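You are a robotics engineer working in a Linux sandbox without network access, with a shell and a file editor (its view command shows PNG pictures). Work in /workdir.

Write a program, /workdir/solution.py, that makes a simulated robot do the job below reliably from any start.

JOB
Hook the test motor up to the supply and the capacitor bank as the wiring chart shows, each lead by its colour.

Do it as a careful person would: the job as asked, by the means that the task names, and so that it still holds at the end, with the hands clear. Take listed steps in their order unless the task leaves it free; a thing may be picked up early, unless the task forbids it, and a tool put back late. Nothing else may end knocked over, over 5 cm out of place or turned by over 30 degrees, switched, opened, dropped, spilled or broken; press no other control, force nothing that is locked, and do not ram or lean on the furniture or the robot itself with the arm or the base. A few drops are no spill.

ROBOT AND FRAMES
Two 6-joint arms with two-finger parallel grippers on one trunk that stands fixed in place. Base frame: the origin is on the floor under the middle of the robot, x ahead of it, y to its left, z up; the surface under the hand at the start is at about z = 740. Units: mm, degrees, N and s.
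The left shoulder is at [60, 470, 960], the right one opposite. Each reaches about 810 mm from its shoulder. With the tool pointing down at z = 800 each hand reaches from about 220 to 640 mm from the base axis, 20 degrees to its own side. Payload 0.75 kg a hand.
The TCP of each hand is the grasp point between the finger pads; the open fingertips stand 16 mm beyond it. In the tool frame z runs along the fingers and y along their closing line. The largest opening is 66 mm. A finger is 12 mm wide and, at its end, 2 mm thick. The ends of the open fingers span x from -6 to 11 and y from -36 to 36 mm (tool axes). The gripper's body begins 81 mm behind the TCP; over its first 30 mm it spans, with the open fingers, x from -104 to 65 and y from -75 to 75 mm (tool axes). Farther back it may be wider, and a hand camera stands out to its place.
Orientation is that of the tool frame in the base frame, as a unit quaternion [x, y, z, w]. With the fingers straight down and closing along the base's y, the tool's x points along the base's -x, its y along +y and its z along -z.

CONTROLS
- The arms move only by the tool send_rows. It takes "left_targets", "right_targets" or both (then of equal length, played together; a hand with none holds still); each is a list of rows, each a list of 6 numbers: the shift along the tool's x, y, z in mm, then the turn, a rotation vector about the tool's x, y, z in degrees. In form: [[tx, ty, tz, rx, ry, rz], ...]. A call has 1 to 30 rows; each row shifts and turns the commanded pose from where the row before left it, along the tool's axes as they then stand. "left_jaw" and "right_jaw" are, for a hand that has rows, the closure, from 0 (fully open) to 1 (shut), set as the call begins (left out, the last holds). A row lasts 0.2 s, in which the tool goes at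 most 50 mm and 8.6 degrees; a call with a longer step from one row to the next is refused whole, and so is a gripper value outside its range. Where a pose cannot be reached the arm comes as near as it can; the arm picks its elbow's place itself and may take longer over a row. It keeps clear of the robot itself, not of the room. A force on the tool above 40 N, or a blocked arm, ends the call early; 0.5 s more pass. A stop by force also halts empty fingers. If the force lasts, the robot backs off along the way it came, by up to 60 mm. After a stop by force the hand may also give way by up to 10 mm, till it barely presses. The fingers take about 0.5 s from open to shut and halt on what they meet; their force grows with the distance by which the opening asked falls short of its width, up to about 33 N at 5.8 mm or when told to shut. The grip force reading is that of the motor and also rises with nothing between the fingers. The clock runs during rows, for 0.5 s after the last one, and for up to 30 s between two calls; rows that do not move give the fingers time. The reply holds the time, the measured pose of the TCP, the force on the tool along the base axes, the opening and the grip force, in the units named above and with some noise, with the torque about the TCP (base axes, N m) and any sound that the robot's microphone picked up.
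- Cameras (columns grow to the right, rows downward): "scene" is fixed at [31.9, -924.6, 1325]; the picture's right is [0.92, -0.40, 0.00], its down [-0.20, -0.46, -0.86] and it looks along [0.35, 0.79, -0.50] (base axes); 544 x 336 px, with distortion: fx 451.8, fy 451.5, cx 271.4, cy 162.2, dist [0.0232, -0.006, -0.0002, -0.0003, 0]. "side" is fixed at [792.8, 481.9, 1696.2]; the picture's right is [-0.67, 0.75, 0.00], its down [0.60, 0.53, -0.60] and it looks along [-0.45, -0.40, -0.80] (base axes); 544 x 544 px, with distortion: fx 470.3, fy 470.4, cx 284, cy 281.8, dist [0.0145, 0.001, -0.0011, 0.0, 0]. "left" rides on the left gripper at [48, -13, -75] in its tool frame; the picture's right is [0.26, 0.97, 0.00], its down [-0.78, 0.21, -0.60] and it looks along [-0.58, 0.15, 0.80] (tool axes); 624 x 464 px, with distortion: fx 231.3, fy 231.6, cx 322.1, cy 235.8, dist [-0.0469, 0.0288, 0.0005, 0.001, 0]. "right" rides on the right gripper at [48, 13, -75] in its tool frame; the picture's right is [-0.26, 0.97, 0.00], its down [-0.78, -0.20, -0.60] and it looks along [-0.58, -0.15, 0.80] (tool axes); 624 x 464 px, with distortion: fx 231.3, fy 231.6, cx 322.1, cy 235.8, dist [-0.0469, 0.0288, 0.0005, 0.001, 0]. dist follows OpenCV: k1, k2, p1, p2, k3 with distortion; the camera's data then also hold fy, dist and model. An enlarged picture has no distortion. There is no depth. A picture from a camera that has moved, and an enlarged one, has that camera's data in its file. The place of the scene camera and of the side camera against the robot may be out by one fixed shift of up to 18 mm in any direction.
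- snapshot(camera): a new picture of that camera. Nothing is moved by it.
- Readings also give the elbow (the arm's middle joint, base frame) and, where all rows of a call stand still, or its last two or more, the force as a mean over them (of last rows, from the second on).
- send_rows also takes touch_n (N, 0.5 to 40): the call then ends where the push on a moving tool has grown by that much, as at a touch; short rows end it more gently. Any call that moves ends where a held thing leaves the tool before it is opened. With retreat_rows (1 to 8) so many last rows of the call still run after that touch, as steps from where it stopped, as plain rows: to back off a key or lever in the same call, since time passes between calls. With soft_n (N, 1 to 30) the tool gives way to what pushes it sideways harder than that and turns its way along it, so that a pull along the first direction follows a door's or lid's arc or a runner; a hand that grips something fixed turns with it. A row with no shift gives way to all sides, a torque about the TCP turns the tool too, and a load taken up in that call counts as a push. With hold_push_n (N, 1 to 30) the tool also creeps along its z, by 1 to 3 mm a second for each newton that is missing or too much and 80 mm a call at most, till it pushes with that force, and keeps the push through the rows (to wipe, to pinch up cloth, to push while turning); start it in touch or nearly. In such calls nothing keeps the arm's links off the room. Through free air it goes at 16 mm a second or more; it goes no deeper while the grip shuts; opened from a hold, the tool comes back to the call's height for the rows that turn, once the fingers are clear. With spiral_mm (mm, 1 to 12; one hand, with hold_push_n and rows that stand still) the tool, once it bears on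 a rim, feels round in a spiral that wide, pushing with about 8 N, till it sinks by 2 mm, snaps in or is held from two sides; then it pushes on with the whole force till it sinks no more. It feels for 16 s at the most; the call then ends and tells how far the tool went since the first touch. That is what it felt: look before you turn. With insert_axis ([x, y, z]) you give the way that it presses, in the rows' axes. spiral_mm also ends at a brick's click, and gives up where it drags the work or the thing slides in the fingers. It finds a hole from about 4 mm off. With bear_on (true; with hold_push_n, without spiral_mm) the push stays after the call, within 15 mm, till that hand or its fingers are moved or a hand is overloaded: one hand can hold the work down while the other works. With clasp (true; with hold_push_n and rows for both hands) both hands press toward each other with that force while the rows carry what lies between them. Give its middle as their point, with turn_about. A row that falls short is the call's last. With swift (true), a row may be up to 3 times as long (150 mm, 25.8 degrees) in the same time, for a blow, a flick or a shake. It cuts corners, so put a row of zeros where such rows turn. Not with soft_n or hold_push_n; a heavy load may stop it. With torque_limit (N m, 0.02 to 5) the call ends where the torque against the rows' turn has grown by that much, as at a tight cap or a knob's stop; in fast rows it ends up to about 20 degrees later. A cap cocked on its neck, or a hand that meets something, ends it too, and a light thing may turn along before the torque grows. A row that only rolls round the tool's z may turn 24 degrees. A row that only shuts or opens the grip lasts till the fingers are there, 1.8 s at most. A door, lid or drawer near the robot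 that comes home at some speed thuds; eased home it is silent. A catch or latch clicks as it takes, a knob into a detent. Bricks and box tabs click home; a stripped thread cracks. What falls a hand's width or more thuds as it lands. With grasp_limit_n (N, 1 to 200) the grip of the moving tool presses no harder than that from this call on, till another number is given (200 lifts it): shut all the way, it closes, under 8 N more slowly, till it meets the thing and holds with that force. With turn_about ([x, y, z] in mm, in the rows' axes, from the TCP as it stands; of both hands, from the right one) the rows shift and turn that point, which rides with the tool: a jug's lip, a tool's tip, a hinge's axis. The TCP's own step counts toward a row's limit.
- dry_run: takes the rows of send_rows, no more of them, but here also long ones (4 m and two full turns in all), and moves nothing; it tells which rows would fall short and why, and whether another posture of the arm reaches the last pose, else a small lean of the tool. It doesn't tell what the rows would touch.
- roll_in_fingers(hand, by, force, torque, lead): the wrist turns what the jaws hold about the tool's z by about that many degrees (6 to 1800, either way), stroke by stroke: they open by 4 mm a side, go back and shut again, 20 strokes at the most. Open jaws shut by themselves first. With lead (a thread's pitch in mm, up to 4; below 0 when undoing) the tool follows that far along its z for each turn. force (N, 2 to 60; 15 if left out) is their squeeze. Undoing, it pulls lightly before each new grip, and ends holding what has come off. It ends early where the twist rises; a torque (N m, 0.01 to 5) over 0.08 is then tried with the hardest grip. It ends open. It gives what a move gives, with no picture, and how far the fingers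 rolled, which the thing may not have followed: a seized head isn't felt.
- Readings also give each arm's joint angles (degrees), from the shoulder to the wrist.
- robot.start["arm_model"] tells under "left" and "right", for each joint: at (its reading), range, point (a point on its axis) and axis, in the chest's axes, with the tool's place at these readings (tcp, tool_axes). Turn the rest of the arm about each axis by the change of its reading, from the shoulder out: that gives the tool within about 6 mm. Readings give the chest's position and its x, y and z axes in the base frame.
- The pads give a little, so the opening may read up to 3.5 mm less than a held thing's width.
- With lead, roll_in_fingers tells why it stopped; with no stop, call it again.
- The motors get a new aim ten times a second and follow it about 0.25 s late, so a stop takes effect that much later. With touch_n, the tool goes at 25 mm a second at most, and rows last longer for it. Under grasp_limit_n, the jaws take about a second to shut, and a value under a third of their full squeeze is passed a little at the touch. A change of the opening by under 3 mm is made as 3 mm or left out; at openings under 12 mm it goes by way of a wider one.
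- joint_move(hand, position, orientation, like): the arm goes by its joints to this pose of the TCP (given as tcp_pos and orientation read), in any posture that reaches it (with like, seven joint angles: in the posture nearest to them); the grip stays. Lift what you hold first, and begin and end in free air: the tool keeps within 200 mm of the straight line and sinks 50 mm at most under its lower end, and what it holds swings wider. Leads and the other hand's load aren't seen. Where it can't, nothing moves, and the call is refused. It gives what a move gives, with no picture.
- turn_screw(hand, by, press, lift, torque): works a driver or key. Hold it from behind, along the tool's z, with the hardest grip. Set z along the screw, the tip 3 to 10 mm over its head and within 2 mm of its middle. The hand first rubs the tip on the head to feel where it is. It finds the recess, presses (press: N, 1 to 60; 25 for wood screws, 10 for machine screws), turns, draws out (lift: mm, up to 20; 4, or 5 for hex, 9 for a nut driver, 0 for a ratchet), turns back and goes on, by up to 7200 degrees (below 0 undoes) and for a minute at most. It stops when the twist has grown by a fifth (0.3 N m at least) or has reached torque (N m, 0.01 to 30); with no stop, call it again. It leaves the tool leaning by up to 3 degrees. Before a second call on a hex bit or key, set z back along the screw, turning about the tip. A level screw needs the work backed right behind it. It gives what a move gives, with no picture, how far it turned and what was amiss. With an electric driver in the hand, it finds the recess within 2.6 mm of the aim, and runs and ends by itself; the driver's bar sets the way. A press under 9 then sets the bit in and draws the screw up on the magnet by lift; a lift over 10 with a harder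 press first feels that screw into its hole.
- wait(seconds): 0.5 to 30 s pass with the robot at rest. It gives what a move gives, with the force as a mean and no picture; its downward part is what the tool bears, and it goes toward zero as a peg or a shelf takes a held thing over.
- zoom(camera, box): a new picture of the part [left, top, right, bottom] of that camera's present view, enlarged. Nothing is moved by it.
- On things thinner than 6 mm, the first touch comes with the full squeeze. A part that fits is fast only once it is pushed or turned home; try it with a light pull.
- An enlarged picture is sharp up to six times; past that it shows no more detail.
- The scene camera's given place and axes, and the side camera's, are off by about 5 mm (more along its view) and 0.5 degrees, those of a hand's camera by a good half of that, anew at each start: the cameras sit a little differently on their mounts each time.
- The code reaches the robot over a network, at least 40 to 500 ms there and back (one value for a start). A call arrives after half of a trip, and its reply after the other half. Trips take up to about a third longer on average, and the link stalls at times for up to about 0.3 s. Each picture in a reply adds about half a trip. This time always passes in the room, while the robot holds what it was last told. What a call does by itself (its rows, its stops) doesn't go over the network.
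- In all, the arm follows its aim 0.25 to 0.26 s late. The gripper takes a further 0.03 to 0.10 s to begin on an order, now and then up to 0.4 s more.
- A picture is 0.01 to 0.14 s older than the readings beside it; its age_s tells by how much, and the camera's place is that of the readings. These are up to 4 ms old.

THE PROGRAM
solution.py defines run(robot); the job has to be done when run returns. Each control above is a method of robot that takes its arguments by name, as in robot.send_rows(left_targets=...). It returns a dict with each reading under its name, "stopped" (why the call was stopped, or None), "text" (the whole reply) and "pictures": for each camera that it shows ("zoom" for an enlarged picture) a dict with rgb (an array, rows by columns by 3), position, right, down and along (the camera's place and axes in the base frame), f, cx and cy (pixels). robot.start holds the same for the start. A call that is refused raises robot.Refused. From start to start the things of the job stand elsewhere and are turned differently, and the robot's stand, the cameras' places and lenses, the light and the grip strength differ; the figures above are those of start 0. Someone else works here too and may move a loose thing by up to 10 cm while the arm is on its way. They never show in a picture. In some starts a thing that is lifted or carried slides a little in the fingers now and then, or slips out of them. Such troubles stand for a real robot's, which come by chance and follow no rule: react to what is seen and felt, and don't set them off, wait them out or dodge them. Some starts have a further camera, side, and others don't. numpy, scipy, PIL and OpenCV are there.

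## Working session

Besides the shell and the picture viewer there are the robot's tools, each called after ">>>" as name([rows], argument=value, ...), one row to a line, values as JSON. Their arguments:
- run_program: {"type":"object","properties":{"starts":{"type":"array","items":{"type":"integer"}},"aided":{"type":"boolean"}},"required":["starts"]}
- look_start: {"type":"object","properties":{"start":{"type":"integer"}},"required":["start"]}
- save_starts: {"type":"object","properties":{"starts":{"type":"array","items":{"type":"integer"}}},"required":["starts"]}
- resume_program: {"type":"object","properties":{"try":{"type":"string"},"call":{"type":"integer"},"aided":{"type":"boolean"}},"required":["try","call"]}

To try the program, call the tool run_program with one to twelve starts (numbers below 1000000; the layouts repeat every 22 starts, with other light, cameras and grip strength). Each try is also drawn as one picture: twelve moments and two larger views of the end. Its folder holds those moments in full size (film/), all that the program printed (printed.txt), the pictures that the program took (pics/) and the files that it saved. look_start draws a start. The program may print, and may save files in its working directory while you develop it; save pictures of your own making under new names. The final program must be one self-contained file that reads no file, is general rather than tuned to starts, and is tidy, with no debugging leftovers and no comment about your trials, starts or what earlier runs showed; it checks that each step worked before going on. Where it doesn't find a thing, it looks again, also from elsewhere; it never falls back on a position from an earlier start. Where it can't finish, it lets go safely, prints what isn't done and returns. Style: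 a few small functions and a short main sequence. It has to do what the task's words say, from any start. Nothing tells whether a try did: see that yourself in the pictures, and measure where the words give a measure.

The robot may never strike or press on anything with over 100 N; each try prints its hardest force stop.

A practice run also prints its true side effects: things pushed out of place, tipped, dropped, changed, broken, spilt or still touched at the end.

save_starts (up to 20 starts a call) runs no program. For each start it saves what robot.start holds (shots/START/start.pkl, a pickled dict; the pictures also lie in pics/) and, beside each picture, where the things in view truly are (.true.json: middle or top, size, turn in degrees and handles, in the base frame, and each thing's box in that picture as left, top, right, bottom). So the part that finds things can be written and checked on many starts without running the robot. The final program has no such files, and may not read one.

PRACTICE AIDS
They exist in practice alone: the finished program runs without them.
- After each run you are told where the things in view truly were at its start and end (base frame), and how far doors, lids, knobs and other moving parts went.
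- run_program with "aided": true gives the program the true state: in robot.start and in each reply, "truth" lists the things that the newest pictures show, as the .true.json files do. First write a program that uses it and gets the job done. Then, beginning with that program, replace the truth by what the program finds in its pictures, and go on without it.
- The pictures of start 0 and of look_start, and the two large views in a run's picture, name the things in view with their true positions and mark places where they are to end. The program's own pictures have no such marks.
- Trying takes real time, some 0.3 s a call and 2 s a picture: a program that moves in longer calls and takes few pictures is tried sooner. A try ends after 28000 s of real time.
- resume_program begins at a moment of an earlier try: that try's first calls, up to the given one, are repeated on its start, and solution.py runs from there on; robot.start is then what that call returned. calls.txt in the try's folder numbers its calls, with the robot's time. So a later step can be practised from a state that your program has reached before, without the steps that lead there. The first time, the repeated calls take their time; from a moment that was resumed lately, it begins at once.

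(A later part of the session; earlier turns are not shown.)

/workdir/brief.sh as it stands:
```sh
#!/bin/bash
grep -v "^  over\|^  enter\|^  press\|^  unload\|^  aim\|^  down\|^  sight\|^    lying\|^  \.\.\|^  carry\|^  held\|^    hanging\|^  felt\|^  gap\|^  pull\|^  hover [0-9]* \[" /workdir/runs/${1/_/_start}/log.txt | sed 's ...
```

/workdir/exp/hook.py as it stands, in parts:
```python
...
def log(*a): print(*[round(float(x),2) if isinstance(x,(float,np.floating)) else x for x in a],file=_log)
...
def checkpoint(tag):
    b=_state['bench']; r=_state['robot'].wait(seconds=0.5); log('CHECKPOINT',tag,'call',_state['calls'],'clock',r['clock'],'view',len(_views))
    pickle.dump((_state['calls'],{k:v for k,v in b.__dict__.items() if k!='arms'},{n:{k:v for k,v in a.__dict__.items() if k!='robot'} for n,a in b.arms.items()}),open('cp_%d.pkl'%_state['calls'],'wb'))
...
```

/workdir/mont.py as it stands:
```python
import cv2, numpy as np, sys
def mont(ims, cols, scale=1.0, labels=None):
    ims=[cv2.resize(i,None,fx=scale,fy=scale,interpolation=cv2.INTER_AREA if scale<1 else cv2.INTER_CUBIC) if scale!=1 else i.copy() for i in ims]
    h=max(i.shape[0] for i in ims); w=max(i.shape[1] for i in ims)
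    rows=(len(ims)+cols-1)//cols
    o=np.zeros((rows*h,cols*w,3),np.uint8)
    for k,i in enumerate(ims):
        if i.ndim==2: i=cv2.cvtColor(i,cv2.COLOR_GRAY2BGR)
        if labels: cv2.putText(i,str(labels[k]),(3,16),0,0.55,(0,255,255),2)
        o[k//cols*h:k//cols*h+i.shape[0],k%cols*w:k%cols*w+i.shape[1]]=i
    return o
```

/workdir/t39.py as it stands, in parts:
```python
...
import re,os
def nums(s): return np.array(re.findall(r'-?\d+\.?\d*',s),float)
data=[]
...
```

```bash
cd /workdir && for s in 119 124 127; do echo "== $s"; ./brief.sh 028_$s; done
```

```text
== 119
panel [342  48  788  0  0  5]
[353.1 49.9 788.3 0  0  -0.2] [1.4 0.5 -0.4 -3.4 -0.9 -2.8 -0.5 -0.4 -3.5 0  -0.1 -0.1] [0.9 -0.2 -0.1 -1.9 -0.9 -1.3 2  0.9 -0.8 0.1 -0  -0  ]
['red', 'blue', 'black', 'white', 'green', 'yellow']
CP red call 43 clock 101.9 view 19
 plugs [(([193, 368, -41]), 33, -1, np.float32(0.0)), (([168, 405, -41]), 33, 0, np.float32(0.0))]
 plan 0.0 left (35, 0, 0) [11.7 32.8 116.1 -75.1 26.1 -59  ]
CP red call 63 clock 127.9 view 26
 awkward 0 3.31 2.64 [90.8 12.1 74.8 -120.5 91.7 -90.6]
 catch [0  0  -0.3] [2.6 -0.9 -3  ] [0.2 0.7 -0.1 -0.1 0.1 -0.3] [63.4 18.7 105.6 65.1 22.7 -78.3]
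 hang 458.04 [-0.2 -4.1 -1.1]
CP red call 92 clock 187.3 view 32
 upstream [1.7 -1.7 -0  ]
 !! stopped send_rows it sank and bears again, or is held from two sides; the com press_home
 seated U1 True
CP red call 112 clock 227.0 view 36
 upstream [0.6 1.3 0  ]
 setback the plug does not sit well between the fingers
CP red call 142 clock 280.2 view 41
 !! stopped send_rows the arm was blocked; the commanded pose is now the measured bear
CP red call 161 clock 318.2 view 42
 awkward 0 14.28 9.37 [89.1 19.9 64.8 -128.9 86.8 -93.6]
 setback it found no way there; nothing moved
CP red call 182 clock 362.0 view 44
 awkward 0 15.98 8.83 [89  6.3 87.5 -128.5 92.9 -86.4]
 setback it found no way there; nothing moved
CP red call 196 clock 382.5 view 46
 awkward 0 14.92 9.09 [89  23.5 62.3 -127.9 87.2 -92.9]
 setback it found no way there; nothing moved
CP red call 210 clock 403.3 view 48
 plugs [(([-7, -407, -41]), 13, 1, np.float32(0.12))]
 plan -26.52 right (15, 0, 12) [13  16.6 143.7 70.7 12.9 117.5]
CP red call 244 clock 463.3 view 60
 awkward 0 6.67 13.98 [95.6 16.1 50.6 -104.6 90.5 -113.7]
 catch [-13.7 -8.9 1.1] [-3  -6  1.6] [0.6 0.2 -0.1 -0.1 0.1 0.2] [67.1 15.5 107.9 102  12.1 -119.1]
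 hang 453.22 [-3.9 -8.8 2  ]
CP red call 274 clock 532.0 view 65
 awkward 0 5.68 14.15 [86.7 10.1 77.3 -132.6 88.7 -87.8]
 catch [13.4 2.4 -3.3] [2.9 1.4 -2.9] [-0.5 0.4 0  -0  0.2 0.2] [67.3 12.3 104.4 31.9 20.2 -54.1]
 hang 443.43 [-4.3 -17.6 9.9]
CP red call 304 clock 594.9 view 71
 upstream [1.7 -1.7 -0  ]
 !! stopped send_rows it sank and bears again, or is held from two sides; the com press_home
 seated U1 True
CP red call 326 clock 633.6 view 75
 upstream [1.2 1.3 0  ]
 !! stopped send_rows it sank and bears again, or is held from two sides; the com press_home
 seated 230 V True
CP blue call 355 clock 678.3 view 79
 plugs []
 plugs []
 plugs [(([49, 555, -41]), 11, -4, np.float32(0.01)), (([57, 511, -41]), 11, -3, np.float32(0.01))]
 plan 0.0 left (35, 0, 0) [-28  22.9 142.6 158.1 22.3 13.5]
CP blue call 385 clock 724.2 view 88
 awkward 0 5.33 3.15 [90.5 11.3 75.2 -119.4 90.1 -91.4]
 catch [0  0  0] [2.6 -3  -2.6] [0.7 0.2 0.2 0.2 -0.1 0  ] [63.2 18.7 105.1 64.4 22.5 -77  ]
 hang 455.51 [2.5 -1.4 1.8]
CP blue call 416 clock 795.5 view 94
 upstream [1.7 -1.6 -0  ]
 !! stopped send_rows it sank and bears again, or is held from two sides; the com press_home
 seated U2 True
CP blue call 439 clock 835.5 view 98
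 upstream [1.1 1.4 0  ]
 !! stopped send_rows it sank and bears again, or is held from two sides; the com press_home
 seated N True
CP black call 467 clock 877.0 view 102
 plugs [(([160, -475, -41]), -2, -3, np.float32(0.0)), (([161, -520, -41]), 0, 0, np.float32(0.0))]
 plan -3.43 right (35, 0, -12) [13.4 30.8 122.9 -104  20.4 -65.2]
CP black call 491 clock 907.1 view 112
 awkward 0 2.74 1.66 [91.6 13  74.4 -122.8 91.8 -93.4]
 catch [0  0  -0.7] [-2.2 -0.8 -3  ] [-0.2 0.4 -0.9 -0.3 -0  0.1] [64.2 19.7 103.5 64.3 20.9 -72.6]
 hang 459.71 [-1.5 -10  -3.4]
CP black call 520 clock 966.3 view 118
 upstream [0.9 1.9 0  ]
 !! stopped send_rows it sank and bears again, or is held from two sides; the com press_home
 seated Z1 True
CP black call 542 clock 1012.0 view 122
 upstream [1.1 -1.7 -0  ]
 seated COM True
CP white call 571 clock 1069.5 view 126
 plugs []
 plugs []
 plugs []
 plugs []
 plugs []
 plugs [(([140, -222, -33]), -1, -2, np.float32(0.0)), (([146, -177, -41]), 0, -8, np.float32(0.0))]
 plan -18.0 right (15, 0, 0) [37.7 41.7 86.9 -12.8 41.8 -128.5]
CP white call 630 clock 1158.3 view 154
 awkward 0 14.77 3.0 [95.9 15.4 57.8 -104.5 92.7 -107.1]
 awkward 90 4.49 6.66 [48  -16.6 96.2 -78.2 -39.5 -89.1]
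 catch [14.8 0.5 11.8] [3.8 3.2 3.2] [-1.3 0.3 -0.2 0  -0.2 0.3] [55.7 26.3 91.6 65.8 48.8 -74.1]
 hang 447.47 [6.4 -7.3 8.9]
 setback it found no way there; nothing moved
CP white call 667 clock 1225.4 view 160
 awkward 0 10.56 6.7 [88.4 17.8 67.6 -127.9 88.1 -90.1]
 setback it found no way there; nothing moved
CP white call 688 clock 1268.8 view 162
 awkward 0 11.46 6.7 [88.6 5.7 89.8 -126.8 94  -83  ]
 awkward 90 6.7 6.68 [50  -15  113.4 -29.8 -59.7 -132  ]
 catch [-10.6 -4.4 -7.5] [-2  -6.4 -2.6] [-0.7 0.1 -0.9 0  -0.1 -0  ] [62.5 29.9 92.2 75  35.6 -83.1]
 hang 446.08 [-14.6 20.5 -3.8]
CP white call 721 clock 1328.7 view 170
 upstream [1.4 -1.9 -0  ]
 !! stopped send_rows it sank and bears again, or is held from two sides; the com press_home
 seated TH True
CP white call 743 clock 1372.0 view 174
 upstream [1  1.3 0  ]
 !! stopped send_rows it sank and bears again, or is held from two sides; the com press_home
 seated TEMP True
 !! stopped send_rows force at 42 N (the reading move
 setback stopped in row 3 (left hand): force at 42 N 
CP green call 774 clock 1424.0 view 178
 !! stopped send_rows force at 40 N (the reading move
 setback stopped in row 3 (left hand): force at 40 N 
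CP green call 779 clock 1428.7 view 178
 !! stopped send_rows force at 40 N (the reading move
 setback stopped in row 3 (left hand): force at 40 N 
CP green call 784 clock 1433.4 view 178
 !! stopped send_rows force at 41 N (the reading move
 setback stopped in row 3 (left hand): force at 41 N 
CP green call 789 clock 1438.0 view 178
 !! stopped send_rows force at 40 N (the reading move
 setback stopped in row 3 (left hand): force at 40 N 
CP green call 794 clock 1442.6 view 178
 plugs [(([196, 206, -41]), 2, -2, np.float32(0.01)), (([198, 161, -41]), 2, -1, np.float32(0.01))]
 plan -13.83 left (28, 8, 0) [29.3 40.6 94.5 -36.1 29.6 -104.1]
CP green call 822 clock 1480.4 view 190
 awkward 0 6.25 3.0 [92.5 10.4 66  -114.5 86.2 -102.7]
 catch [-0.1 -10.3 1.3] [1.8 -6.1 2.5] [-1  -0.4 0.8 0.2 -0.4 -0.2] [64.6 15.5 108.4 95.1 20.7 -104.3]
 hang 454.46 [-9.4 -0.1 4.7]
CP green call 853 clock 1540.3 view 196
 upstream [1.9 -1.5 -0  ]
 !! stopped send_rows it sank and bears again, or is held from two sides; the com press_home
 seated PE True
CP green call 872 clock 1583.3 view 200
 upstream [0.3 1.3 -0  ]
 !! stopped send_rows it sank and bears again, or is held from two sides; the com press_home
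 seated EARTH True
CP yellow call 900 clock 1625.5 view 204
 plugs [(([111, -439, -41]), 2, -1, np.float32(0.01)), (([109, -394, -41]), 1, 0, np.float32(0.01))]
 plan -0.18 right (35, 0, 0) [23.3 27.5 130.8 -126.4 17.8 -29.6]
CP yellow call 927 clock 1656.4 view 216
 awkward 0 1.71 0.43 [91.6 11.8 75.1 -121.2 90  -94.5]
 catch [0  0  -5.1] [-1.7 -2.3 -3  ] [0.2 0.3 0.6 0.2 0.1 0.1] [65.1 17.1 106.1 60.3 17.7 -65.4]
 hang 453.69 [-1.2 -0.6 4.3]
CP yellow call 956 clock 1714.0 view 222
 upstream [0.4 1.7 -0  ]
 !! stopped send_rows it sank and bears again, or is held from two sides; the com press_home
 seated Z2 True
CP yellow call 977 clock 1758.0 view 226
 upstream [-0  -1.4 0  ]
 !! stopped send_rows it sank and bears again, or is held from two sides; the com press_home
 seated 20 uF True
 inspect 230 {'115 V': 1.0, '230 V': 0.48, 'N': 0.44, 'AUX': 1.0, 'TEMP': 1.0, 'EARTH': 0.41}
 inspect 232 {'U1': 0.21, 'U2': 0.45, 'Z1': 0.52, 'TH': 0.33, 'PE': 0.42, 'Z2': 0.42}
 inspect 234 {'COM': 0.45, '12 uF': 1.0, '16 uF': 1.0, '20 uF': 0.43, '25 uF': 1.0, '30 uF': 1.0}
CP white call 1020 clock 1829.1 view 236
CP white call 1033 clock 1849.3 view 237
 awkward 0 3.18 6.09 [89.1 23.7 64.9 -129  89.2 -90.6]
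 catch [10  1.2 -13.7] [3.3 -0.6 -3  ] [-0  0.3 0.2 0  0  -0.1] [61.8 11.7 110.8 57  21  -51  ]
 hang 422.46 [7.6 -15.1 15.6]
CP white call 1063 clock 1913.0 view 243
 upstream [1.4 -1.9 -0  ]
 !! stopped send_rows it sank and bears again, or is held from two sides; the com press_home
 seated TH True
CP white call 1083 clock 1948.5 view 247
 upstream [1.3 1.1 0  ]
 !! stopped send_rows it sank and bears again, or is held from two sides; the com press_home
 seated TEMP True
 inspect 251 {'115 V': 1.0, '230 V': 0.44, 'N': 0.35, 'AUX': 1.0, 'TEMP': 0.09, 'EARTH': 0.41}
 inspect 253 {'U1': 0.31, 'U2': 0.32, 'Z1': 0.4, 'TH': 0.35, 'PE': 0.43, 'Z2': 0.4}
 inspect 255 {'COM': 0.45, '12 uF': 1.0, '16 uF': 1.0, '20 uF': 0.43, '25 uF': 1.0, '30 uF': 1.0}
== 124
panel [490  -32  788  0  0  0]
[494.4 2.7 787  0  0  -0.2] [0.5 0.4 -0.1 -2.9 2.6 0.3 -0  -1.9 -2.2 -0.1 0.2 0.1] [0  -0.2 0  1.1 1.8 -0.6 -0.4 -2.6 -2.3 -0.2 0.1 0  ]
['red', 'black', 'blue', 'white', 'yellow', 'green']
CP red call 39 clock 99.7 view 17
 plugs [(([212, 360, -41]), -10, 0, np.float32(0.0)), (([219, 405, -41]), -10, 0, np.float32(0.0))]
 plan -2.74 left (35, -8, 0) [7  55.1 67.1 18  21.1 157.2]
CP red call 66 clock 139.2 view 29
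 !! stopped send_rows force at 40 N (the reading move
 setback stopped in row 20 (left hand): force at 40 N 
CP red call 81 clock 185.4 view 29
 plugs [(([-57, 396, -41]), -60, 0, np.float32(0.01))]
 plan 0.0 left (35, 0, 0) [-7.1 28.4 127.4 80.1 30  43.1]
CP red call 110 clock 222.2 view 40
 awkward 0 5.67 3.0 [74.6 23.6 52.3 -116.4 67.9 -94.9]
 catch [0  0  0] [1.5 -2.1 -1.6] [-0.7 -0.1 0.8 -0.1 -0.3 0  ] [49  28.5 84.8 51.9 36.8 -75  ]
 hang 455.45 [-6.4 20.9 1.1]
CP red call 141 clock 291.8 view 46
 upstream [2.2 -1.5 -0  ]
 !! stopped send_rows it sank and bears again, or is held from two sides; the com press_home
 seated U1 True
CP red call 165 clock 337.2 view 50
 upstream [1.7 1.4 0  ]
 !! stopped send_rows it sank and bears again, or is held from two sides; the com press_home
 seated 230 V True
CP black call 192 clock 389.8 view 54
 plugs [(([-20, -478, -41]), 9, -2, np.float32(0.01)), (([-26, -433, -41]), 10, 1, np.float32(0.01))]
 plan -3.43 right (35, 0, 12) [-3.7 27.1 133.1 123.4 19.9 49.1]
CP black call 217 clock 430.5 view 65
 awkward 0 3.56 2.64 [74.4 16.3 67.9 -123.6 72.4 -85.2]
 catch [0  0  -5.2] [-2.3 -3.4 -2.9] [-0.3 0.7 0.3 -0.2 -0.1 -0.2] [50.2 31.8 81.7 53.6 30.4 -69.7]
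 hang 455.2 [8.4 -10.4 4.4]
CP black call 248 clock 501.1 view 71
 upstream [2.2 1.4 0  ]
 !! stopped send_rows it sank and bears again, or is held from two sides; the com press_home
 seated Z1 True
CP black call 273 clock 552.3 view 75
 upstream [1.6 -1.6 -0  ]
 setback the plug does not show between the fingers
CP black call 320 clock 632.5 view 83
 !! stopped send_rows the arm was blocked; the commanded pose is now the measured bear
CP black call 341 clock 674.8 view 84
 awkward 0 10.94 7.78 [72.2 24.7 57.1 -127.3 68.5 -85.9]
 setback it found no way there; nothing moved
CP black call 362 clock 718.3 view 86
 awkward 0 12.12 8.33 [69.6 10.2 82  -129.8 73.9 -75.6]
 setback it found no way there; nothing moved
CP black call 376 clock 737.5 view 88
 awkward 0 11.15 8.68 [72.6 27.6 55.2 -127.7 69.7 -84.5]
 setback it found no way there; nothing moved
CP black call 390 clock 757.2 view 90
 plugs [(([-117, 375, -41]), 99, -5, np.float32(0.0)), (([20, 407, -41]), 14, 12, np.float32(0.01))]
 plan -3.43 left (35, 0, 12) [19.6 33.1 116.2 -77.4 25.5 -77  ]
 setback the fingers did not close on the plug alone
CP black call 434 clock 836.8 view 102
 plugs [(([19, 407, -41]), 19, 9, np.float32(0.0))]
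 plan -16.1 left (35, 0, 26) [25  38.5 107.5 -64.3 42.9 -89.8]
 hover 109 None
 setback the plug is not where it was
CP black call 454 clock 863.9 view 110
 plugs [(([20, 407, -41]), 14, 5, np.float32(0.0))]
 plan -3.86 left (35, 0, 0) [14.7 31.1 120.7 -98.7 14.1 -53.4]
 setback the fingers did not close on the plug alone
CP black call 487 clock 907.8 view 119
 plugs [(([21, 406, -41]), 15, 11, np.float32(0.0))]
 plan -6.46 left (28, 8, 0) [15.1 31.7 114.2 -54.7 17.7 -89.2]
CP black call 515 clock 944.2 view 130
 awkward 0 8.86 7.48 [72.7 9.1 77.8 -117.5 71.6 -84.5]
 catch [6.6 2.4 -7  ] [1.5 10.2 -2.6] [1.1 0.7 0.9 -0.1 0.1 0  ] [50.8 32.6 82.6 49.1 35.8 -82.1]
 hang 460.48 [-11.2 -28.4 -6  ]
CP black call 546 clock 1006.8 view 136
 upstream [1.8 1.6 0  ]
 !! stopped send_rows it sank and bears again, or is held from two sides; the com press_home
 seated Z1 True
CP black call 569 clock 1048.5 view 140
 upstream [1.6 -1.5 -0  ]
 !! stopped send_rows it sank and bears again, or is held from two sides; the com press_home
 seated COM True
CP blue call 599 clock 1097.4 view 144
 plugs [(([141, 408, -41]), -24, -3, np.float32(0.0)), (([164, 449, -41]), -28, -6, np.float32(0.01))]
 plan 0.0 left (35, 0, 0) [-5.1 48  82.1 48  23.5 109.8]
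CP blue call 621 clock 1133.9 view 151
 awkward 0 5.27 3.16 [73.3 14.8 70.8 -121.8 70.5 -84.9]
 catch [0.9 -4.9 0.4] [2.8 -6.1 2.6] [-0.2 0.5 0.1 -0  -0.3 -0  ] [48.7 29.8 90  67.9 32.3 -91.8]
 hang 456.65 [-5.5 -5.9 0.6]
CP blue call 652 clock 1204.3 view 157
 upstream [1.6 -1.8 -0  ]
 !! stopped send_rows it sank and bears again, or is held from two sides; the com press_home
 seated U2 True
CP blue call 672 clock 1244.9 view 161
 upstream [1.3 1.7 0  ]
 !! stopped send_rows it sank and bears again, or is held from two sides; the com press_home
 seated N True
CP white call 702 clock 1304.4 view 165
 plugs []
 plugs [(([-23, -286, -41]), 39, -1, np.float32(0.0)), (([5, -320, -41]), 40, -5, np.float32(0.13))]
 plan -3.43 right (35, 0, 12) [13.4 31.8 120.8 91.9 22  71.6]
CP white call 725 clock 1342.8 view 173
 awkward 0 3.38 2.53 [73.2 15.9 70.4 -127.4 71.2 -81.9]
 catch [-0  0  2.1] [-2.7 -3.5 3.1] [1.2 0.8 1.2 0  0  0  ] [47  33.6 78.1 55.5 39.3 -77.5]
 hang 454.74 [13.9 -0  4.6]
CP white call 757 clock 1413.0 view 179
 upstream [1.8 -1.8 -0  ]
 !! stopped send_rows it sank and bears again, or is held from two sides; the com press_home
 seated TH True
CP white call 778 clock 1453.9 view 183
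 upstream [1.6 1.4 0  ]
 !! stopped send_rows it sank and bears again, or is held from two sides; the com press_home
 seated TEMP True
CP yellow call 807 clock 1500.5 view 187
 plugs [(([197, -378, -41]), -23, -3, np.float32(0.0)), (([216, -338, -41]), -23, -4, np.float32(0.0))]
 plan -1.0 right (35, 0, 0) [15.4 56  66.3 -39.3 33.7 -113.3]
CP yellow call 833 clock 1531.2 view 199
 awkward 0 1.41 1.01 [73.5 16.2 70.1 -127.1 72  -82.9]
 catch [0  0  0] [-1.5 -1.2 1  ] [-0.1 -0.2 0.3 -0.2 0  0.3] [48.6 28.9 86.7 58.2 34.2 -79.4]
 hang 452.41 [-6.5 10  4.7]
CP yellow call 862 clock 1592.4 view 205
 upstream [1.8 1.7 0  ]
 !! stopped send_rows it sank and bears again, or is held from two sides; the com press_home
 seated Z2 True
CP yellow call 883 clock 1630.4 view 209
 upstream [1.5 -1.6 -0  ]
 !! stopped send_rows it sank and bears again, or is held from two sides; the com press_home
 seated 20 uF True
CP green call 908 clock 1685.1 view 213
 plugs [(([99, 283, -41]), -12, -1, np.float32(0.0)), (([89, 239, -41]), -13, -5, np.float32(0.02))]
< truncated lines 299-351 >
...7.8] [0.7 0.4 0.6 -1.1 -0.8 -0.1] [56.6 17.1 106.6 24.7 -1.2 -35  ]
 hang 453.18 [-10.2 -14.2 7.1]
CP blue call 291 clock 533.6 view 72
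 upstream [2.5 -1.1 0  ]
 !! stopped send_rows it sank and bears again, or is held from two sides; the com press_home
 seated U2 True
CP blue call 312 clock 581.8 view 76
 upstream [1.8 1.4 0  ]
 !! stopped send_rows it sank and bears again, or is held from two sides; the com press_home
 seated N True
CP black call 340 clock 624.0 view 80
 plugs [(([195, -424, -41]), -8, -4, np.float32(0.0)), (([199, -380, -41]), -7, -3, np.float32(0.0))]
 plan 0.0 right (35, 0, 0) [11.8 53.1 71.9 -26.9 23.6 -138.3]
CP black call 366 clock 654.2 view 92
 awkward 0 10.37 3.1 [73.1 17  67.5 -122.2 72.4 -85.8]
 setback it found no way there; nothing moved
CP black call 386 clock 692.2 view 94
 awkward 0 9.56 3.03 [73.6 24.8 51.4 -119.6 68.3 -93.4]
 setback it found no way there; nothing moved
CP black call 400 clock 710.5 view 96
 awkward 0 11.42 3.0 [71.2 10.5 77.3 -122.9 72.9 -81.9]
 setback it found no way there; nothing moved
CP black call 414 clock 728.7 view 98
 awkward 0 8.69 3.07 [74.3 29.9 46.8 -119.2 69.2 -93.6]
 catch [0  2  0.3] [-2.5 12.3 2.6] [-0.3 -0.9 0.7 0.1 0.2 0.4] [45.7 28.1 86.9 49.7 41.4 -75.9]
 hang 450.78 [7.2 -11.5 6.1]
CP black call 437 clock 767.7 view 104
 upstream [1.5 1.8 -0  ]
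 upstream [0.6 0.7 -0  ]
 upstream [2  2.5 -0  ]
 setback the plug does not sit well between the fingers
CP black call 495 clock 885.0 view 117
 plugs [(([118, -459, -41]), -113, 1, np.float32(0.01)), (([118, -193, -41]), 68, 0, np.float32(0.0))]
 plan -9.51 right (35, 0, 0) [21.9 58.8 60  39.5 40.7 108.7]
CP black call 532 clock 946.0 view 130
 awkward 0 6.69 17.23 [72.2 15.7 65.1 -122.2 69.1 -90.3]
 catch [-20.1 -0.5 -2.9] [-2.6 -5.5 -2.9] [0.2 -0.3 0.3 0.1 -0.2 0.1] [53.9 27.9 83.6 38.4 22.1 -71.8]
 hang 444.01 [14.4 -4.6 6.2]
CP black call 564 clock 1013.8 view 136
 awkward 0 3.21 17.67 [72  14.9 67.3 -123  70.1 -87.3]
 catch [-18  6.5 27.4] [9.1 20.5 6.5] [0.5 0.4 -0.2 0  0.2 0.4] [48.5 37  61.9 34.4 59.6 -87.1]
 hang 441.61 [7.1 7.5 3.8]
CP black call 594 clock 1074.1 view 142
 awkward 0 6.7 20.99 [72.1 14.7 67.9 -122.7 70.4 -86.8]
 catch [-24.3 -4  -28  ] [-14.4 18.1 -6.9] [0.1 -0.6 -0.5 0  -0  0.3] [62.6 23.1 95.5 -89.8 13.8 72.1]
 hang 429.13 [8.7 12.6 14  ]
CP black call 624 clock 1136.2 view 148
 setback the plug does not sit well between the fingers
CP black call 633 clock 1147.3 view 149
 awkward 0 10.2 23.46 [71.8 16.6 75.1 -127.1 76.3 -77.7]
 catch [-25.6 8.4 27  ] [10.7 19.5 16  ] [-0.6 0.5 0.8 -0.1 -0.1 0.2] [49  35.3 71.7 34.1 47.9 -95.2]
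 hang 428.77 [16.2 5.1 3.9]
CP black call 663 clock 1210.5 view 155
 plugs [(([28, -407, -41]), 129, -1, np.float32(0.02))]
 plan -6.65 right (28, 8, 0) [3.9 55.5 64  22.1 80.1 38.5]
CP black call 695 clock 1267.8 view 163
 setback the hanging plug is not in sight
CP black call 714 clock 1308.1 view 165
 setback the hanging plug is not in sight
CP black call 726 clock 1323.9 view 167
 setback the hanging plug is not in sight
CP black call 738 clock 1339.7 view 169
 setback the hanging plug is not in sight
CP black call 750 clock 1355.8 view 171
 plugs [(([-123, -427, -41]), -47, -4, np.float32(0.01)), (([26, -412, -33]), 72, 8, np.float32(0.0))]
 plan 0.0 right (35, 0, 0) [37.8 26.5 133.1 -65  37.3 -36.3]
CP black call 786 clock 1423.4 view 184
 awkward 0 17.92 3.28 [71.3 15.2 71.8 -126.2 72.3 -83.9]
 setback it found no way there; nothing moved
CP white call 813 clock 1484.9 view 186
 plugs []
 plugs [(([-18, -247, -41]), 0, -1, np.float32(0.32))]
 plugs []
 plugs []
 plugs []
 plugs [(([-25, -291, -41]), -3, -4, np.float32(0.12)), (([-18, -246, -41]), 0, -5, np.float32(0.0))]
 plan -4.28 right (35, 0, 0) [38.3 33.5 115.4 -79.2 21.5 -65.6]
CP white call 877 clock 1578.9 view 220
 awkward 0 2.53 0.67 [72.4 16.5 69  -123.4 71.7 -86.6]
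 catch [0  0  0.6] [-2.3 -0.6 3  ] [-0.3 -0.4 0.7 0.1 -0  -0  ] [48.7 32.6 80.9 51  40  -73.8]
 hang 456.86 [1.8 1.9 2.8]
CP white call 907 clock 1635.9 view 226
 upstream [2.3 -1.2 0  ]
 !! stopped send_rows it sank and bears again, or is held from two sides; the com press_home
 seated TH True
CP white call 929 clock 1675.5 view 230
 upstream [1.7 1.2 0  ]
 !! stopped send_rows it sank and bears again, or is held from two sides; the com press_home
 seated TEMP True
CP green call 954 clock 1722.5 view 234
 plugs [(([4, 281, -41]), 5, -2, np.float32(0.01))]
 plan -16.1 left (35, 0, -26) [14.1 31.8 125.3 150.9 21.2 58.4]
CP green call 973 clock 1749.4 view 239
 awkward 0 3.15 2.51 [73.4 16.1 69.4 -127.5 73.6 -81.1]
 catch [0  0.7 3.9] [2.2 -0.2 3  ] [0.2 -0.1 -0.8 0  0  -0.1] [49.6 31.5 83  52.5 33.5 -72.9]
 hang 459.33 [-0.7 2.2 0.3]
CP green call 1003 clock 1816.5 view 244
 awkward 0 10.6 4.19 [70.8 18.9 67.6 -130  74  -82.4]
 setback it found no way there; nothing moved
CP green call 1024 clock 1857.0 view 246
 awkward 0 14.96 4.15 [72  26.3 52.4 -127.1 69.5 -89.7]
 setback it found no way there; nothing moved
CP green call 1038 clock 1875.4 view 248
 awkward 0 19.88 4.58 [69.3 12.6 77.6 -130.1 75.3 -78.8]
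 setback it found no way there; nothing moved
CP green call 1052 clock 1893.8 view 250
 plugs [(([-143, -406, -41]), -82, -2, np.float32(0.07)), (([21, -405, -41]), -17, 1, np.float32(0.01))]
 plan -3.43 right (35, 0, -12) [27  36.2 109.5 -65.9 33.2 -83.5]
CP green call 1086 clock 1959.8 view 261
 awkward 0 6.27 3.93 [74.6 29.3 49.3 -121.2 70.5 -93.1]
 catch [-1.5 2  1.3] [-2.3 14.3 2.5] [0.2 -0.3 1.7 -0.2 0.3 -0  ] [46  25.1 93.2 52.5 38.7 -80.8]
 hang 456.91 [-8.3 2.9 -0.1]
CP green call 1117 clock 2019.6 view 267
 upstream [1.7 -1.8 0  ]
 !! stopped send_rows it sank and bears again, or is held from two sides; the com press_home
 seated PE True
CP green call 1138 clock 2057.8 view 271
 upstream [1.2 1.6 0  ]
 !! stopped send_rows it sank and bears again, or is held from two sides; the com press_home
 seated EARTH True
CP yellow call 1166 clock 2102.7 view 275
 plugs [(([73, -399, -41]), -24, -2, np.float32(0.03)), (([87, -375, -41]), -29, -2, np.float32(0.0))]
 plan 0.0 right (35, 0, 0) [25.5 44.3 90.9 -51.7 34.8 -84.5]
CP yellow call 1193 clock 2133.2 view 287
 awkward 0 1.67 1.3 [73.4 15.6 70.2 -122.7 71.9 -86.7]
 catch [0  0  -5.6] [-1.6 -0.5 -3  ] [2.1 -0.3 1.9 0  0  -0.2] [51.7 29.7 86  50  31.9 -67.9]
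 hang 454.89 [-11.4 -1.1 3.5]
CP yellow call 1224 clock 2192.5 view 293
 upstream [1.3 1.9 0  ]
 !! stopped send_rows it sank and bears again, or is held from two sides; the com press_home
 seated Z2 True
CP yellow call 1246 clock 2233.3 view 297
 upstream [1.5 -1.7 0  ]
 !! stopped send_rows it sank and bears again, or is held from two sides; the com press_home
 seated 20 uF True
 inspect 301 {'115 V': 0.5, '230 V': 0.26, 'N': 0.31, 'AUX': 1.0, 'TEMP': 0.14, 'EARTH': 0.27}
 inspect 303 {'U1': 0.11, 'U2': 0.38, 'Z1': 1.0, 'TH': 0.24, 'PE': 0.48, 'Z2': 0.36}
 inspect 305 {'COM': 0.89, '12 uF': 1.0, '16 uF': 0.62, '20 uF': 0.38, '25 uF': 1.0, '30 uF': 1.0}
CP black call 1287 clock 2314.1 view 307
 plugs [(([49, -424, -41]), 42, -6, np.float32(0.0))]
 plan -10.02 right (35, 0, -12) [5.1 33.8 115  107.8 11.4 34.9]
CP black call 1306 clock 2338.5 view 313
 awkward 0 3.3 6.5 [72.5 17.9 72.6 -125.1 76.4 -81.8]
 catch [-6.1 0.6 -28.1] [-10.5 12.4 -4.2] [-1.2 -1  0.3 0.1 -0.2 -0.1] [58.4 24.4 97.3 -7.5 8.5 1.1]
 hang 433.67 [-4.3 20.4 -3.6]
CP black call 1338 clock 2407.0 view 319
 awkward 0 6.7 15.27 [72.8 16.4 73.2 -123.8 75.3 -81.9]
 catch [-12.7 5.2 27.6] [-6.1 11.7 -82.9] [-0.3 0.3 0.5 0.1 -0.2 -0.2] [46.2 38.7 67.8 41.2 58.7 -92.3]
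 hang 439.64 [4.8 14.6 -4.7]
CP black call 1370 clock 2471.5 view 325
 awkward 0 3.24 18.62 [72.8 16.6 72.1 -124.3 74.9 -82.1]
 catch [-18.5 -2  -12.4] [-2.8 -1.3 -3  ] [-0.9 0.1 0.2 -0.2 0.1 0.1] [55.7 24.4 95.8 52.2 8.8 -78.5]
 hang 422.45 [4.8 8.5 18.4]
CP black call 1401 clock 2533.1 view 331
 awkward 0 3.17 19.92 [72.7 16.6 74.9 -124.7 76.6 -80  ]
 catch [-19.8 -4.4 -24.7] [-3.5 -0.1 87  ] [0.1 -0.3 0.1 -0.3 -0  0.2] [59.7 26.4 100.6 41.3 -8.4 -58.3]
 hang 430.77 [7.1 12.4 -4.5]
CP black call 1431 clock 2594.8 view 337
 plugs [(([27, -412, -41]), 167, -2, np.float32(0.01))]
 plan -14.71 right (28, 8, 0) [9.1 63.5 47.4 8.6 95.4 12  ]
CP black call 1467 clock 2651.8 view 350
 awkward 0 6.5 3.03 [73.2 15.7 73.7 -120.1 74.1 -83.2]
 catch [2.5 -14.5 -27.7] [-4.5 -5.7 81.6] [2  0.9 0.4 0.1 0.4 -0.1] [57.1 29.6 96.6 131  11.8 -128.6]
 hang 435.18 [-2.1 -15.5 -4.1]
CP black call 1499 clock 2717.1 view 356
 upstream [2.1 1.5 0  ]
 !! stopped send_rows it sank and bears again, or is held from two sides; the com press_home
 seated Z1 True
CP black call 1524 clock 2769.6 view 360
 sweep [-2.8 2.7 0.8] [-11.3 -14.6 8.2]
 sweep [-9.8 13.8 -0.3] [-5.1 -7.2 3.4]
 sweep [-8.7 9  0  ] [3.7 7.2 -2.5]
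 sweep [-10.3 -9.8 0  ] [4.5 6.8 -3.4]
 sweep [-5  -15.1 -0.7] [10  11.2 -7.4]
 sweep [-0.8 -17.9 -2.1] [17.9 14.2 -10.1]
 sweep [24.2 3.9 -3.1] [-0.8 -4.5 2  ]
 sweep [12.7 10.5 -0.4] [-6  -8.3 3.9]
 sweep [4.4 13.8 0.2] [-11.3 -11.3 6  ]
 sweep [-3.8 6.9 -9.5] [4.5 6.3 -4.7]
 sweep [-3.1 10.4 -0.1] [-4  -7.8 4.8]
 sweep [-5.7 12.4 -0.2] [-8.3 -7.1 7.5]
 sweep [-10.5 8.9 -0.3] [1.8 6.4 -1.6]
 sweep [-10.6 -8.6 -0.5] [3.7 6  -2.1]
 sweep [-5.2 -16.4 -0.7] [9.8 11.6 -4.7]
 sweep [-0.6 -19.3 -0.8] [16.7 13.8 -8.5]
 sweep [17.7 -2.4 -1.8] [0  -5.7 4.9]
 sweep [10.7 9.4 -0.8] [-3  -7.7 6.3]
 sweep [5.7 15.3 0.1] [-13  -15.5 10.9]
 sweep [6.7 14.3 -0.5] [-1.6 2.5 -3.8]
 setback the plug does not show between the fingers
CP black call 1575 clock 2837.1 view 368
 !! stopped send_rows force at 40 N (the reading move
 !! stopped send_rows force at 40 N (the reading move
 !! stopped send_rows force at 40 N (the reading move
 !! stopped send_rows force at 40 N (the reading move
 !! stopped send_rows force at 40 N (the reading move
 !! stopped send_rows force at 40 N (the reading move
 setback the plug does not come out
CP black call 1603 clock 2893.2 view 369
 !! stopped send_rows the arm was blocked; the commanded pose is now the measured bear
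CP black call 1622 clock 2922.7 view 370
 awkward 0 3.43 18.13 [69.8 11  85.2 -136.4 79.2 -68.7]
 catch [21.9 2  0.4] [2.7 18.2 -0.9] [0.2 -0.5 0.5 0.1 -0.4 -0.2] [57.5 29.1 90.9 47.8 13  -84.1]
 hang 437.68 [-23.1 -8.9 -2.9]
CP black call 1652 clock 2988.0 view 376
 awkward 0 6.7 15.39 [73.5 9.5 75.9 -110.6 72.5 -90.3]
 catch [-17.8 -2.4 -28.1] [-11.1 11.9 -9.3] [-0  -0.9 -0.1 -0  0.1 0.3] [63  28.2 93.6 96.4 -10.4 -108.9]
 hang 428.65 [-0.2 19.4 9.2]
CP black call 1682 clock 3048.3 view 382
 awkward 0 3.0 15.88 [73.4 10  76.7 -111.5 72.9 -88.1]
 catch [-19.9 -2.9 -28.1] [-0.1 16.6 76.7] [2.3 -0.4 1.4 0  0.2 -0.3] [62.6 29.5 94.7 78.3 -11.2 -91.6]
 hang 433.7 [5.2 23  -2  ]
CP black call 1714 clock 3111.1 view 388
 plugs [(([33, -435, -41]), -172, -1, np.float32(0.01))]
 plan -15.76 right (28, -8, 0) [7.8 64.6 45.2 5.7 97.1 6.2]
CP black call 1748 clock 3168.4 view 399
 awkward 0 6.65 16.95 [73.2 10.6 78.2 -114.6 74.5 -85.8]
 catch [-19.6 -11.7 29.4] [-5.4 -3.9 4  ] [0.1 0.3 -0  0  0.1 0.1] [48.4 47.4 60.9 61.1 52.6 -112  ]
 hang 434.61 [1.4 -25  -1.4]
CP black call 1780 clock 3233.1 view 405
 awkward 0 6.69 25.03 [73.1 9.5 79  -114.9 73.6 -85  ]
 catch [-25.4 -3.5 0.8] [-3.1 -5.9 2.4] [-0.3 -1  0.4 0.2 0  0.1] [55.2 30  90  69.8 15.4 -109.1]
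 hang 428.69 [0.3 9.8 8.6]
CP black call 1810 clock 3293.1 view 411
 sweep [5.2 4.4 0.6] [5.1 -10  -0.1]
 sweep [-4.9 5.8 -1  ] [-7.4 6  2.8]
 sweep [-17.4 3.7 -0.8] [-6.2 6  2.1]
 sweep [-17  0.3 -1.3] [-5  7.8 2.1]
 sweep [-4.6 -7.4 0.1] [6.7 -8.2 0.1]
 sweep [11.2 -11.7 0.3] [5.8 -7.8 0.1]
 sweep [19.8 -5.7 0.5] [4.5 -8.9 -0.1]
 sweep [12  6  0.4] [4.5 -9  -0  ]
 sweep [5.4 7.4 -4.2] [-6.5 5  0.9]
 sweep [-3.9 11.6 -13.5] [-5.3 4.9 0.9]
 sweep [3.5 5.4 0.2] [5.4 -10.2 -0  ]
 sweep [-5.1 7.1 -0.2] [-7.6 6.4 1.9]
 sweep [-23.4 10.7 -1  ] [-5.5 7.3 1.6]
 sweep [-10  -8.3 -0.3] [-1.1 1.8 1.8]
 sweep [-5.8 -8.8 -0  ] [7.2 -7.7 -0.1]
 sweep [10.6 -9.4 -0  ] [6.6 -8.3 -0.2]
 sweep [18.2 -6  0.3] [5.7 -8.5 0.1]
 sweep [14.6 3.1 -0.1] [3.2 -8.2 -0.1]
 sweep [7.5 7.9 0  ] [-8  6.2 3.1]
 sweep [-6.9 15  -12.9] [-3.5 2.3 -0.1]
 upstream [2  1.6 0  ]
 !! stopped send_rows it sank and bears again, or is held from two sides; the com press_home
 seated Z1 True
CP black call 1866 clock 3379.6 view 419
 sweep [-0.5 12  -1.3] [-3.4 -4.9 2.6]
 sweep [-9.6 10.6 -0.9] [-3.4 -4.2 2.5]
 sweep [-11.7 6.4 -0.8] [3.1 7  -2.4]
 sweep [-10.6 -12  -1.2] [3.4 6.4 -3  ]
 sweep [-3.8 -18.1 -0.9] [4.5 5.3 -2.5]
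 sweep [8.5 -11.9 -0.8] [4.3 4.6 -3.1]
 sweep [17.2 2.9 -1.2] [-2.5 -5.3 2.4]
 sweep [10.4 10.4 -0.7] [-2.7 -4.9 2.6]
 sweep [0.3 13.5 -0.9] [-3.4 -5.1 2.5]
 sweep [0.6 6.1 -6.6] [3.8 6.5 -5.1]
 sweep [-4  2.6 0.7] [-11.9 -15.8 8  ]
 sweep [-6.2 20.3 -1  ] [-3.2 -4.6 2.5]
 sweep [-10.8 6.8 0  ] [3  6.6 -2.4]
 sweep [-11.2 -9.5 0.1] [3.5 6.4 -1.9]
 sweep [-4.1 -19.9 0.1] [4.6 5.6 -3.1]
 sweep [7.8 -13.8 0.3] [4.3 4.2 -2.1]
 sweep [17.5 2.6 -0.6] [-2.4 -4.9 2.3]
 sweep [9.5 9.2 -0.5] [-3.1 -4.7 2.5]
 sweep [1.5 14.4 -0  ] [-3.3 -4.4 2.2]
 sweep [0  8  -4.8] [3.3 6  -4.9]
 upstream [1.3 -1.7 0  ]
 !! stopped send_rows it sank and bears again, or is held from two sides; the com press_home
 seated COM True
 inspect 427 {'115 V': 0.38, '230 V': 0.32, 'N': 0.33, 'AUX': 1.0, 'TEMP': 0.14, 'EARTH': 0.32}
 inspect 429 {'U1': 0.2, 'U2': 0.41, 'Z1': 0.45, 'TH': 0.26, 'PE': 0.37, 'Z2': 1.0}
 inspect 431 {'COM': 0.42, '12 uF': 1.0, '16 uF': 0.27, '20 uF': 1.0, '25 uF': 1.0, '30 uF': 1.0}
CP yellow call 1938 clock 3501.8 view 433
 plugs [(([-99, -230, -41]), -117, 0, np.float32(0.17)), (([-107, -169, -41]), -104, -1, np.float32(0.43))]
 plugs []
 plan -27.66 right (-35, 0, 0) [32  30.4 122.7 104.1 16.4 -130.8]
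CP yellow call 1963 clock 3541.4 view 442
 awkward 0 4.93 3.91 [76.7 21.1 42.4 -87.1 75  -117.9]
 catch [-1.3 2.2 15.5] [-1.1 6.5 2.7] [-0.5 0.1 1  -0  0.2 0  ] [47.3 45.6 51.3 41.6 62.6 -70.1]
 hang 428.53 [21.1 -27.7 26.5]
CP yellow call 1993 clock 3600.7 view 447
 awkward 0 6.69 14.32 [71.4 16.7 77.2 -137  79.2 -69.9]
 catch [13.2 -2.7 2.8] [2.5 -6.2 2.7] [0.2 -0.1 -0.5 -0.2 -0.1 -0  ] [51.9 29.5 92.9 72.1 19.8 -102.6]
 hang 444.96 [-4.4 -0.2 -14.4]
CP yellow call 2023 clock 3662.2 view 453
 awkward 0 6.69 3.24 [68.1 19.3 74  -138.5 77.3 -73.5]
 catch [-2.1 -0.6 6.9] [-3.8 -5.5 3.2] [-0.5 0.5 0.1 -0  -0.1 0.2] [45.5 27.6 90.1 56.9 43.1 -88.7]
 hang 438.24 [-11.2 39.3 3.8]
CP yellow call 2054 clock 3725.7 view 459
 upstream [1.3 1.9 -0  ]
 !! stopped send_rows it sank and bears again, or is held from two sides; the com press_home
 seated Z2 True
CP yellow call 2075 clock 3761.9 view 463
 upstream [1.5 -1.7 0  ]
 seated 20 uF True
 inspect 467 {'115 V': 0.5, '230 V': 0.29, 'N': 0.43, 'AUX': 1.0, 'TEMP': 0.19, 'EARTH': 0.36}
 inspect 469 {'U1': 0.32, 'U2': 0.41, 'Z1': 0.44, 'TH': 0.28, 'PE': 0.37, 'Z2': 0.36}
 inspect 471 {'COM': 0.44, '12 uF': 1.0, '16 uF': 0.65, '20 uF': 0.39, '25 uF': 1.0, '30 uF': 1.0}
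```

```bash
cd /workdir && cat > brief.py <<'E'
"""brief.py 028_117 [from to]: one line per checkpoint"""
import sys,re
r=sys.argv[1].replace('_','_start'); a,b=(int(sys.argv[2]),int(sys.argv[3])) if len(sys.argv)>2 else (0,1e9); cur=None; out=[]
for l in open(f'/workdir/runs/{r}/log.txt'):
    w=l.split(); n=[float(x) for x in re.findall(r'-?\d+\.?\d*',l.replace('float32',''))]
    if l.startswith('CHECKPOINT'): cur=[int(w[3]),f'{w[3]}/v{w[7]} {w[1]}:']; out.append(cur)
    elif cur is None: continue
    elif w[0]=='plugs': cur.append('p%d'%l.count('array'))
    elif w[0]=='plan': cur.append('plan %.0f %s %d/%d/%d'%(n[0],w[2][0],*n[1:4]))
    elif w[0]=='awkward': cur.append('aw%d:%.0f/%.0f'%tuple(n[:3]))
    elif w[0]=='hang': cur.append('hang%.0f'%n[0])
    elif w[0]=='upstream': cur.append('try')
    elif w[0]=='sweep' and cur[-1]!='sweep': cur.append('sweep')
    elif w[0]=='aim' and n[-1]<0.94: cur.append('rim%.2f'%n[-1])
    elif w[0]=='seated': cur.append(' '.join(w[1:]).replace('True','OK'))
    elif w[0]=='setback': cur.append('SB '+' '.join(w[1:7]))
    elif w[0]=='flipped': cur.append('FLIP')
    elif w[0]=='pull' and cur[-1]!='pull': cur.append('pull')
    elif w[0]=='!!' and 'sank' not in l: cur.append('!!'+('force' if 'force' in l else 'blocked' if 'blocked' in l else l[20:50])+'@'+w[-1])
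    elif w[0]=='inspect': cur.append('insp')
line=''
for c in out:
    if a<=c[0]<=b:
        s=' '.join(c[1:])
        if len(line)+len(s)>170: print(line); line=''
        line+=s+' | '
print(line)
E
python3 brief.py 028_117; python3 brief.py 028_127 0 300
```

```text
43/v19 red: p2 plan -3 l 35/0/-12 | 70/v28 red: aw0:15/3 SB it found no way there; nothing | 90/v30 red: aw0:15/3 aw90:3/6 hang446 SB it found no way there; nothing | 
121/v36 red: try U1 OK | 142/v40 red: SB it found no way there; nothing | 148/v40 red: try 230 V OK | 178/v44 black: p2 plan 0 r 35/0/0 | 205/v54 black: aw0:3/2 hang458 | 
235/v60 black: try Z1 OK | 257/v64 black: try COM OK | 286/v68 blue: p1 plan -3 l 35/0/-12 | 310/v74 blue: aw0:6/3 hang456 | 342/v80 blue: try U2 OK | 
362/v84 blue: try N OK | 391/v88 white: p0 p2 plan -3 r 35/0/12 | 418/v98 white: SB the hanging plug is not in | 437/v100 white: SB the hanging plug is not in | 
449/v102 white: SB the hanging plug is not in | 461/v104 white: SB the hanging plug is not in | 473/v106 white: p2 plan -3 r 35/-8/0 | 
502/v114 white: SB the hanging plug is not in | 520/v116 white: SB the hanging plug is not in | 532/v118 white: SB the hanging plug is not in | 
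544/v120 white: SB the hanging plug is not in | 556/v122 white: p2 plan -7 r 28/0/-12 | 591/v134 white: SB the hanging plug is not in | 
609/v136 white: SB the hanging plug is not in | 628/v138 yellow: p1 plan 0 r 35/0/0 | 660/v151 yellow: aw0:6/3 hang387 | 689/v157 yellow: try Z2 OK | 
711/v161 yellow: rim0.78 sweep SB the plug does not sit well | 741/v164 yellow: rim0.00 pull !!blocked@bear pull | 760/v165 yellow: aw0:3/41 hang324 | 
791/v171 yellow: rim0.86 sweep try Z2 OK | 829/v177 yellow: SB it found no way there; nothing | 835/v177 yellow: try 20 uF OK | 863/v181 green: p1 plan -4 l 28/0/0 | 
884/v187 green: aw0:2/1 hang457 | 915/v193 green: try PE OK | 937/v197 green: rim0.75 try EARTH OK insp insp insp | 
983/v207 white: p0 p0 p0 p0 p0 p0 p0 p0 p1 plan -16 r 28/0/-12 | 1085/v261 white: !!blocked@move SB stopped in row 21 (right hand): !!force@move | 
1098/v261 white: p1 p0 p0 p0 p1 p0 p0 p0 p0 plan -56 r 15/0/26 | 1200/v314 white: !!force@move SB stopped in row 3 (right hand): !!force@move | 
1215/v314 white: p1 plan 0 r 35/0/0 SB the fingers did not close on | 1247/v321 white: p1 plan -3 r 35/8/0 | 
1279/v334 white: !!force@move SB stopped in row 3 (right hand): !!force@move FLIP | 1294/v334 white: p1 plan -28 r -35/0/0 | 
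1313/v339 white: !!ws  the held thing left the to@move SB stopped in row 15 (right hand): | 1321/v339 white: p1 p0 p0 p0 p0 p0 p1 plan -24 r -35/0/0 | 
1393/v377 white: !!ws  the held thing left the to@move SB stopped in row 4 (right hand): | 1403/v377 white: p1 plan -20 r 35/0/-26 SB the fingers did not close on | 
1439/v388 white: p1 p0 p0 plan -26 r -20/0/-12 SB the fingers did not close on | 1476/v398 white: p2 plan -1 l 35/0/0 SB the plug is not where it | 
1497/v406 white: p0 p0 p0 p0 p0 p0 p0 p0 p0 p0 p0 p0 p0 p0 SB no plug is in sight and insp insp insp | 
1657/v499 white: p0 p0 p0 p0 p0 p0 p0 p0 p0 p0 p0 p0 p0 p0 SB no plug is in sight and | 
1788/v576 white: p0 p0 p0 p0 p0 p0 p0 p0 p0 p0 p0 p0 p0 p0 SB no plug is in sight and | 
1921/v654 white: p0 p0 p0 p0 p0 p0 p0 p0 p0 p0 p0 p0 p0 p0 SB no plug is in sight and | 
2053/v730 white: p0 p0 p0 p0 p0 p0 p0 p0 p0 p0 p0 p0 p0 p0 SB no plug is in sight and | 
2174/v798 white: p0 p0 p0 p0 p0 p0 p1 p0 p0 p0 p0 p0 p0 p0 SB no plug is in sight and | 
2314/v882 white: p0 p0 p0 p0 p0 p0 p0 p0 p0 p0 p0 p0 p0 p0 SB no plug is in sight and | 
2453/v965 white: p1 p0 p0 p0 p0 p0 p0 p0 plan -55 r -35/0/-26 SB the plug is not where it | 
2537/v1010 white: p0 p0 p0 p0 p0 p0 p0 p0 p0 p0 p0 p0 p0 p0 SB no plug is in sight and | 2675/v1093 white: p0 p0 p1 p0 p0 plan -33 r -35/0/12 SB the plug is not where it | 
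2711/v1107 white: p0 p0 p0 p0 p0 p1 plan -10 l 35/-8/0 SB the plug is not where it | 2756/v1128 yellow: rim0.00 pull | 
2773/v1129 yellow: !!force@move SB stopped in row 9 (right hand): !!force@move | 2785/v1129 yellow: p1 plan -23 r 0/0/12 | 
2805/v1135 yellow: FLIP aw0:3/16 SB the fingers did not close on | 2837/v1139 yellow: aw0:7/9 SB the fingers did not close on | 2859/v1143 yellow: aw0:7/10 hang403 | 
2883/v1148 yellow: aw0:3/6 hang367 SB the plug has slipped, the fingers | 2917/v1153 yellow: p2 plan -4 l 28/0/0 | 2953/v1166 yellow: aw0:7/7 hang369 | 
2985/v1172 yellow: try Z2 OK | 3009/v1176 yellow: try 20 uF OK insp insp insp | 
39/v17 red: p2 plan -6 l 35/0/0 | 64/v27 red: aw0:1/1 hang457 | 93/v33 red: SB the plug does not sit well | 102/v34 red: aw0:7/14 hang447 | 133/v40 red: try U1 OK | 
155/v44 red: try 230 V OK | 183/v48 blue: p2 plan 0 l 35/0/0 | 204/v55 blue: aw0:2/0 hang455 | 235/v61 blue: try pull SB the plug does not sit well | 
260/v66 blue: aw0:7/11 hang453 | 291/v72 blue: try U2 OK | 
```

```bash
cd /workdir && ls runs/028_start117/over | awk -F_ '$1>385 && $1<700' | tr '\n' ' '; python3 - <<'E'
import cv2,glob,sys
sys.path.insert(0,'/workdir')
from mont import mont
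fs=sorted(glob.glob('/workdir/runs/028_start117/over/*')); fs=[f for f in fs if 389<=int(f.split('/')[-1][:4])<=505][:12]; out=[]
for f in fs:
    im=cv2.imread(f); im=cv2.resize(im,(340,int(340*im.shape[0]/im.shape[1]))); im=cv2.resize(im,(340,280)); cv2.putText(im,f.split('/')[-1][:-4],(3,14),0,.5,(0,255,255),1); out.append(im)
cv2.imwrite('/workdir/v/a.png',mont(out,4))
E
```

```text
0388_released.jpg 0390_blue.jpg 0421_rolled.jpg 0423_lifted.jpg 0425_circled.jpg 0434_setback.jpg 0446_setback.jpg 0458_setback.jpg 0470_setback.jpg 0504_rolled.jpg 0506_lifted.jpg 0508_circled.jpg 0517_setback.jpg 0529_setback.jpg 0541_setback.jpg 0553_setback.jpg 0593_rolled.jpg 0595_lifted.jpg 0597_circled.jpg 0606_setback.jpg 0618_setback.jpg 0621_white.jpg 0662_rolled.jpg 0664_lifted.jpg 0666_circled.jpg 0684_rolled.jpg 0686_aside.jpg 0691_carried.jpg 
```

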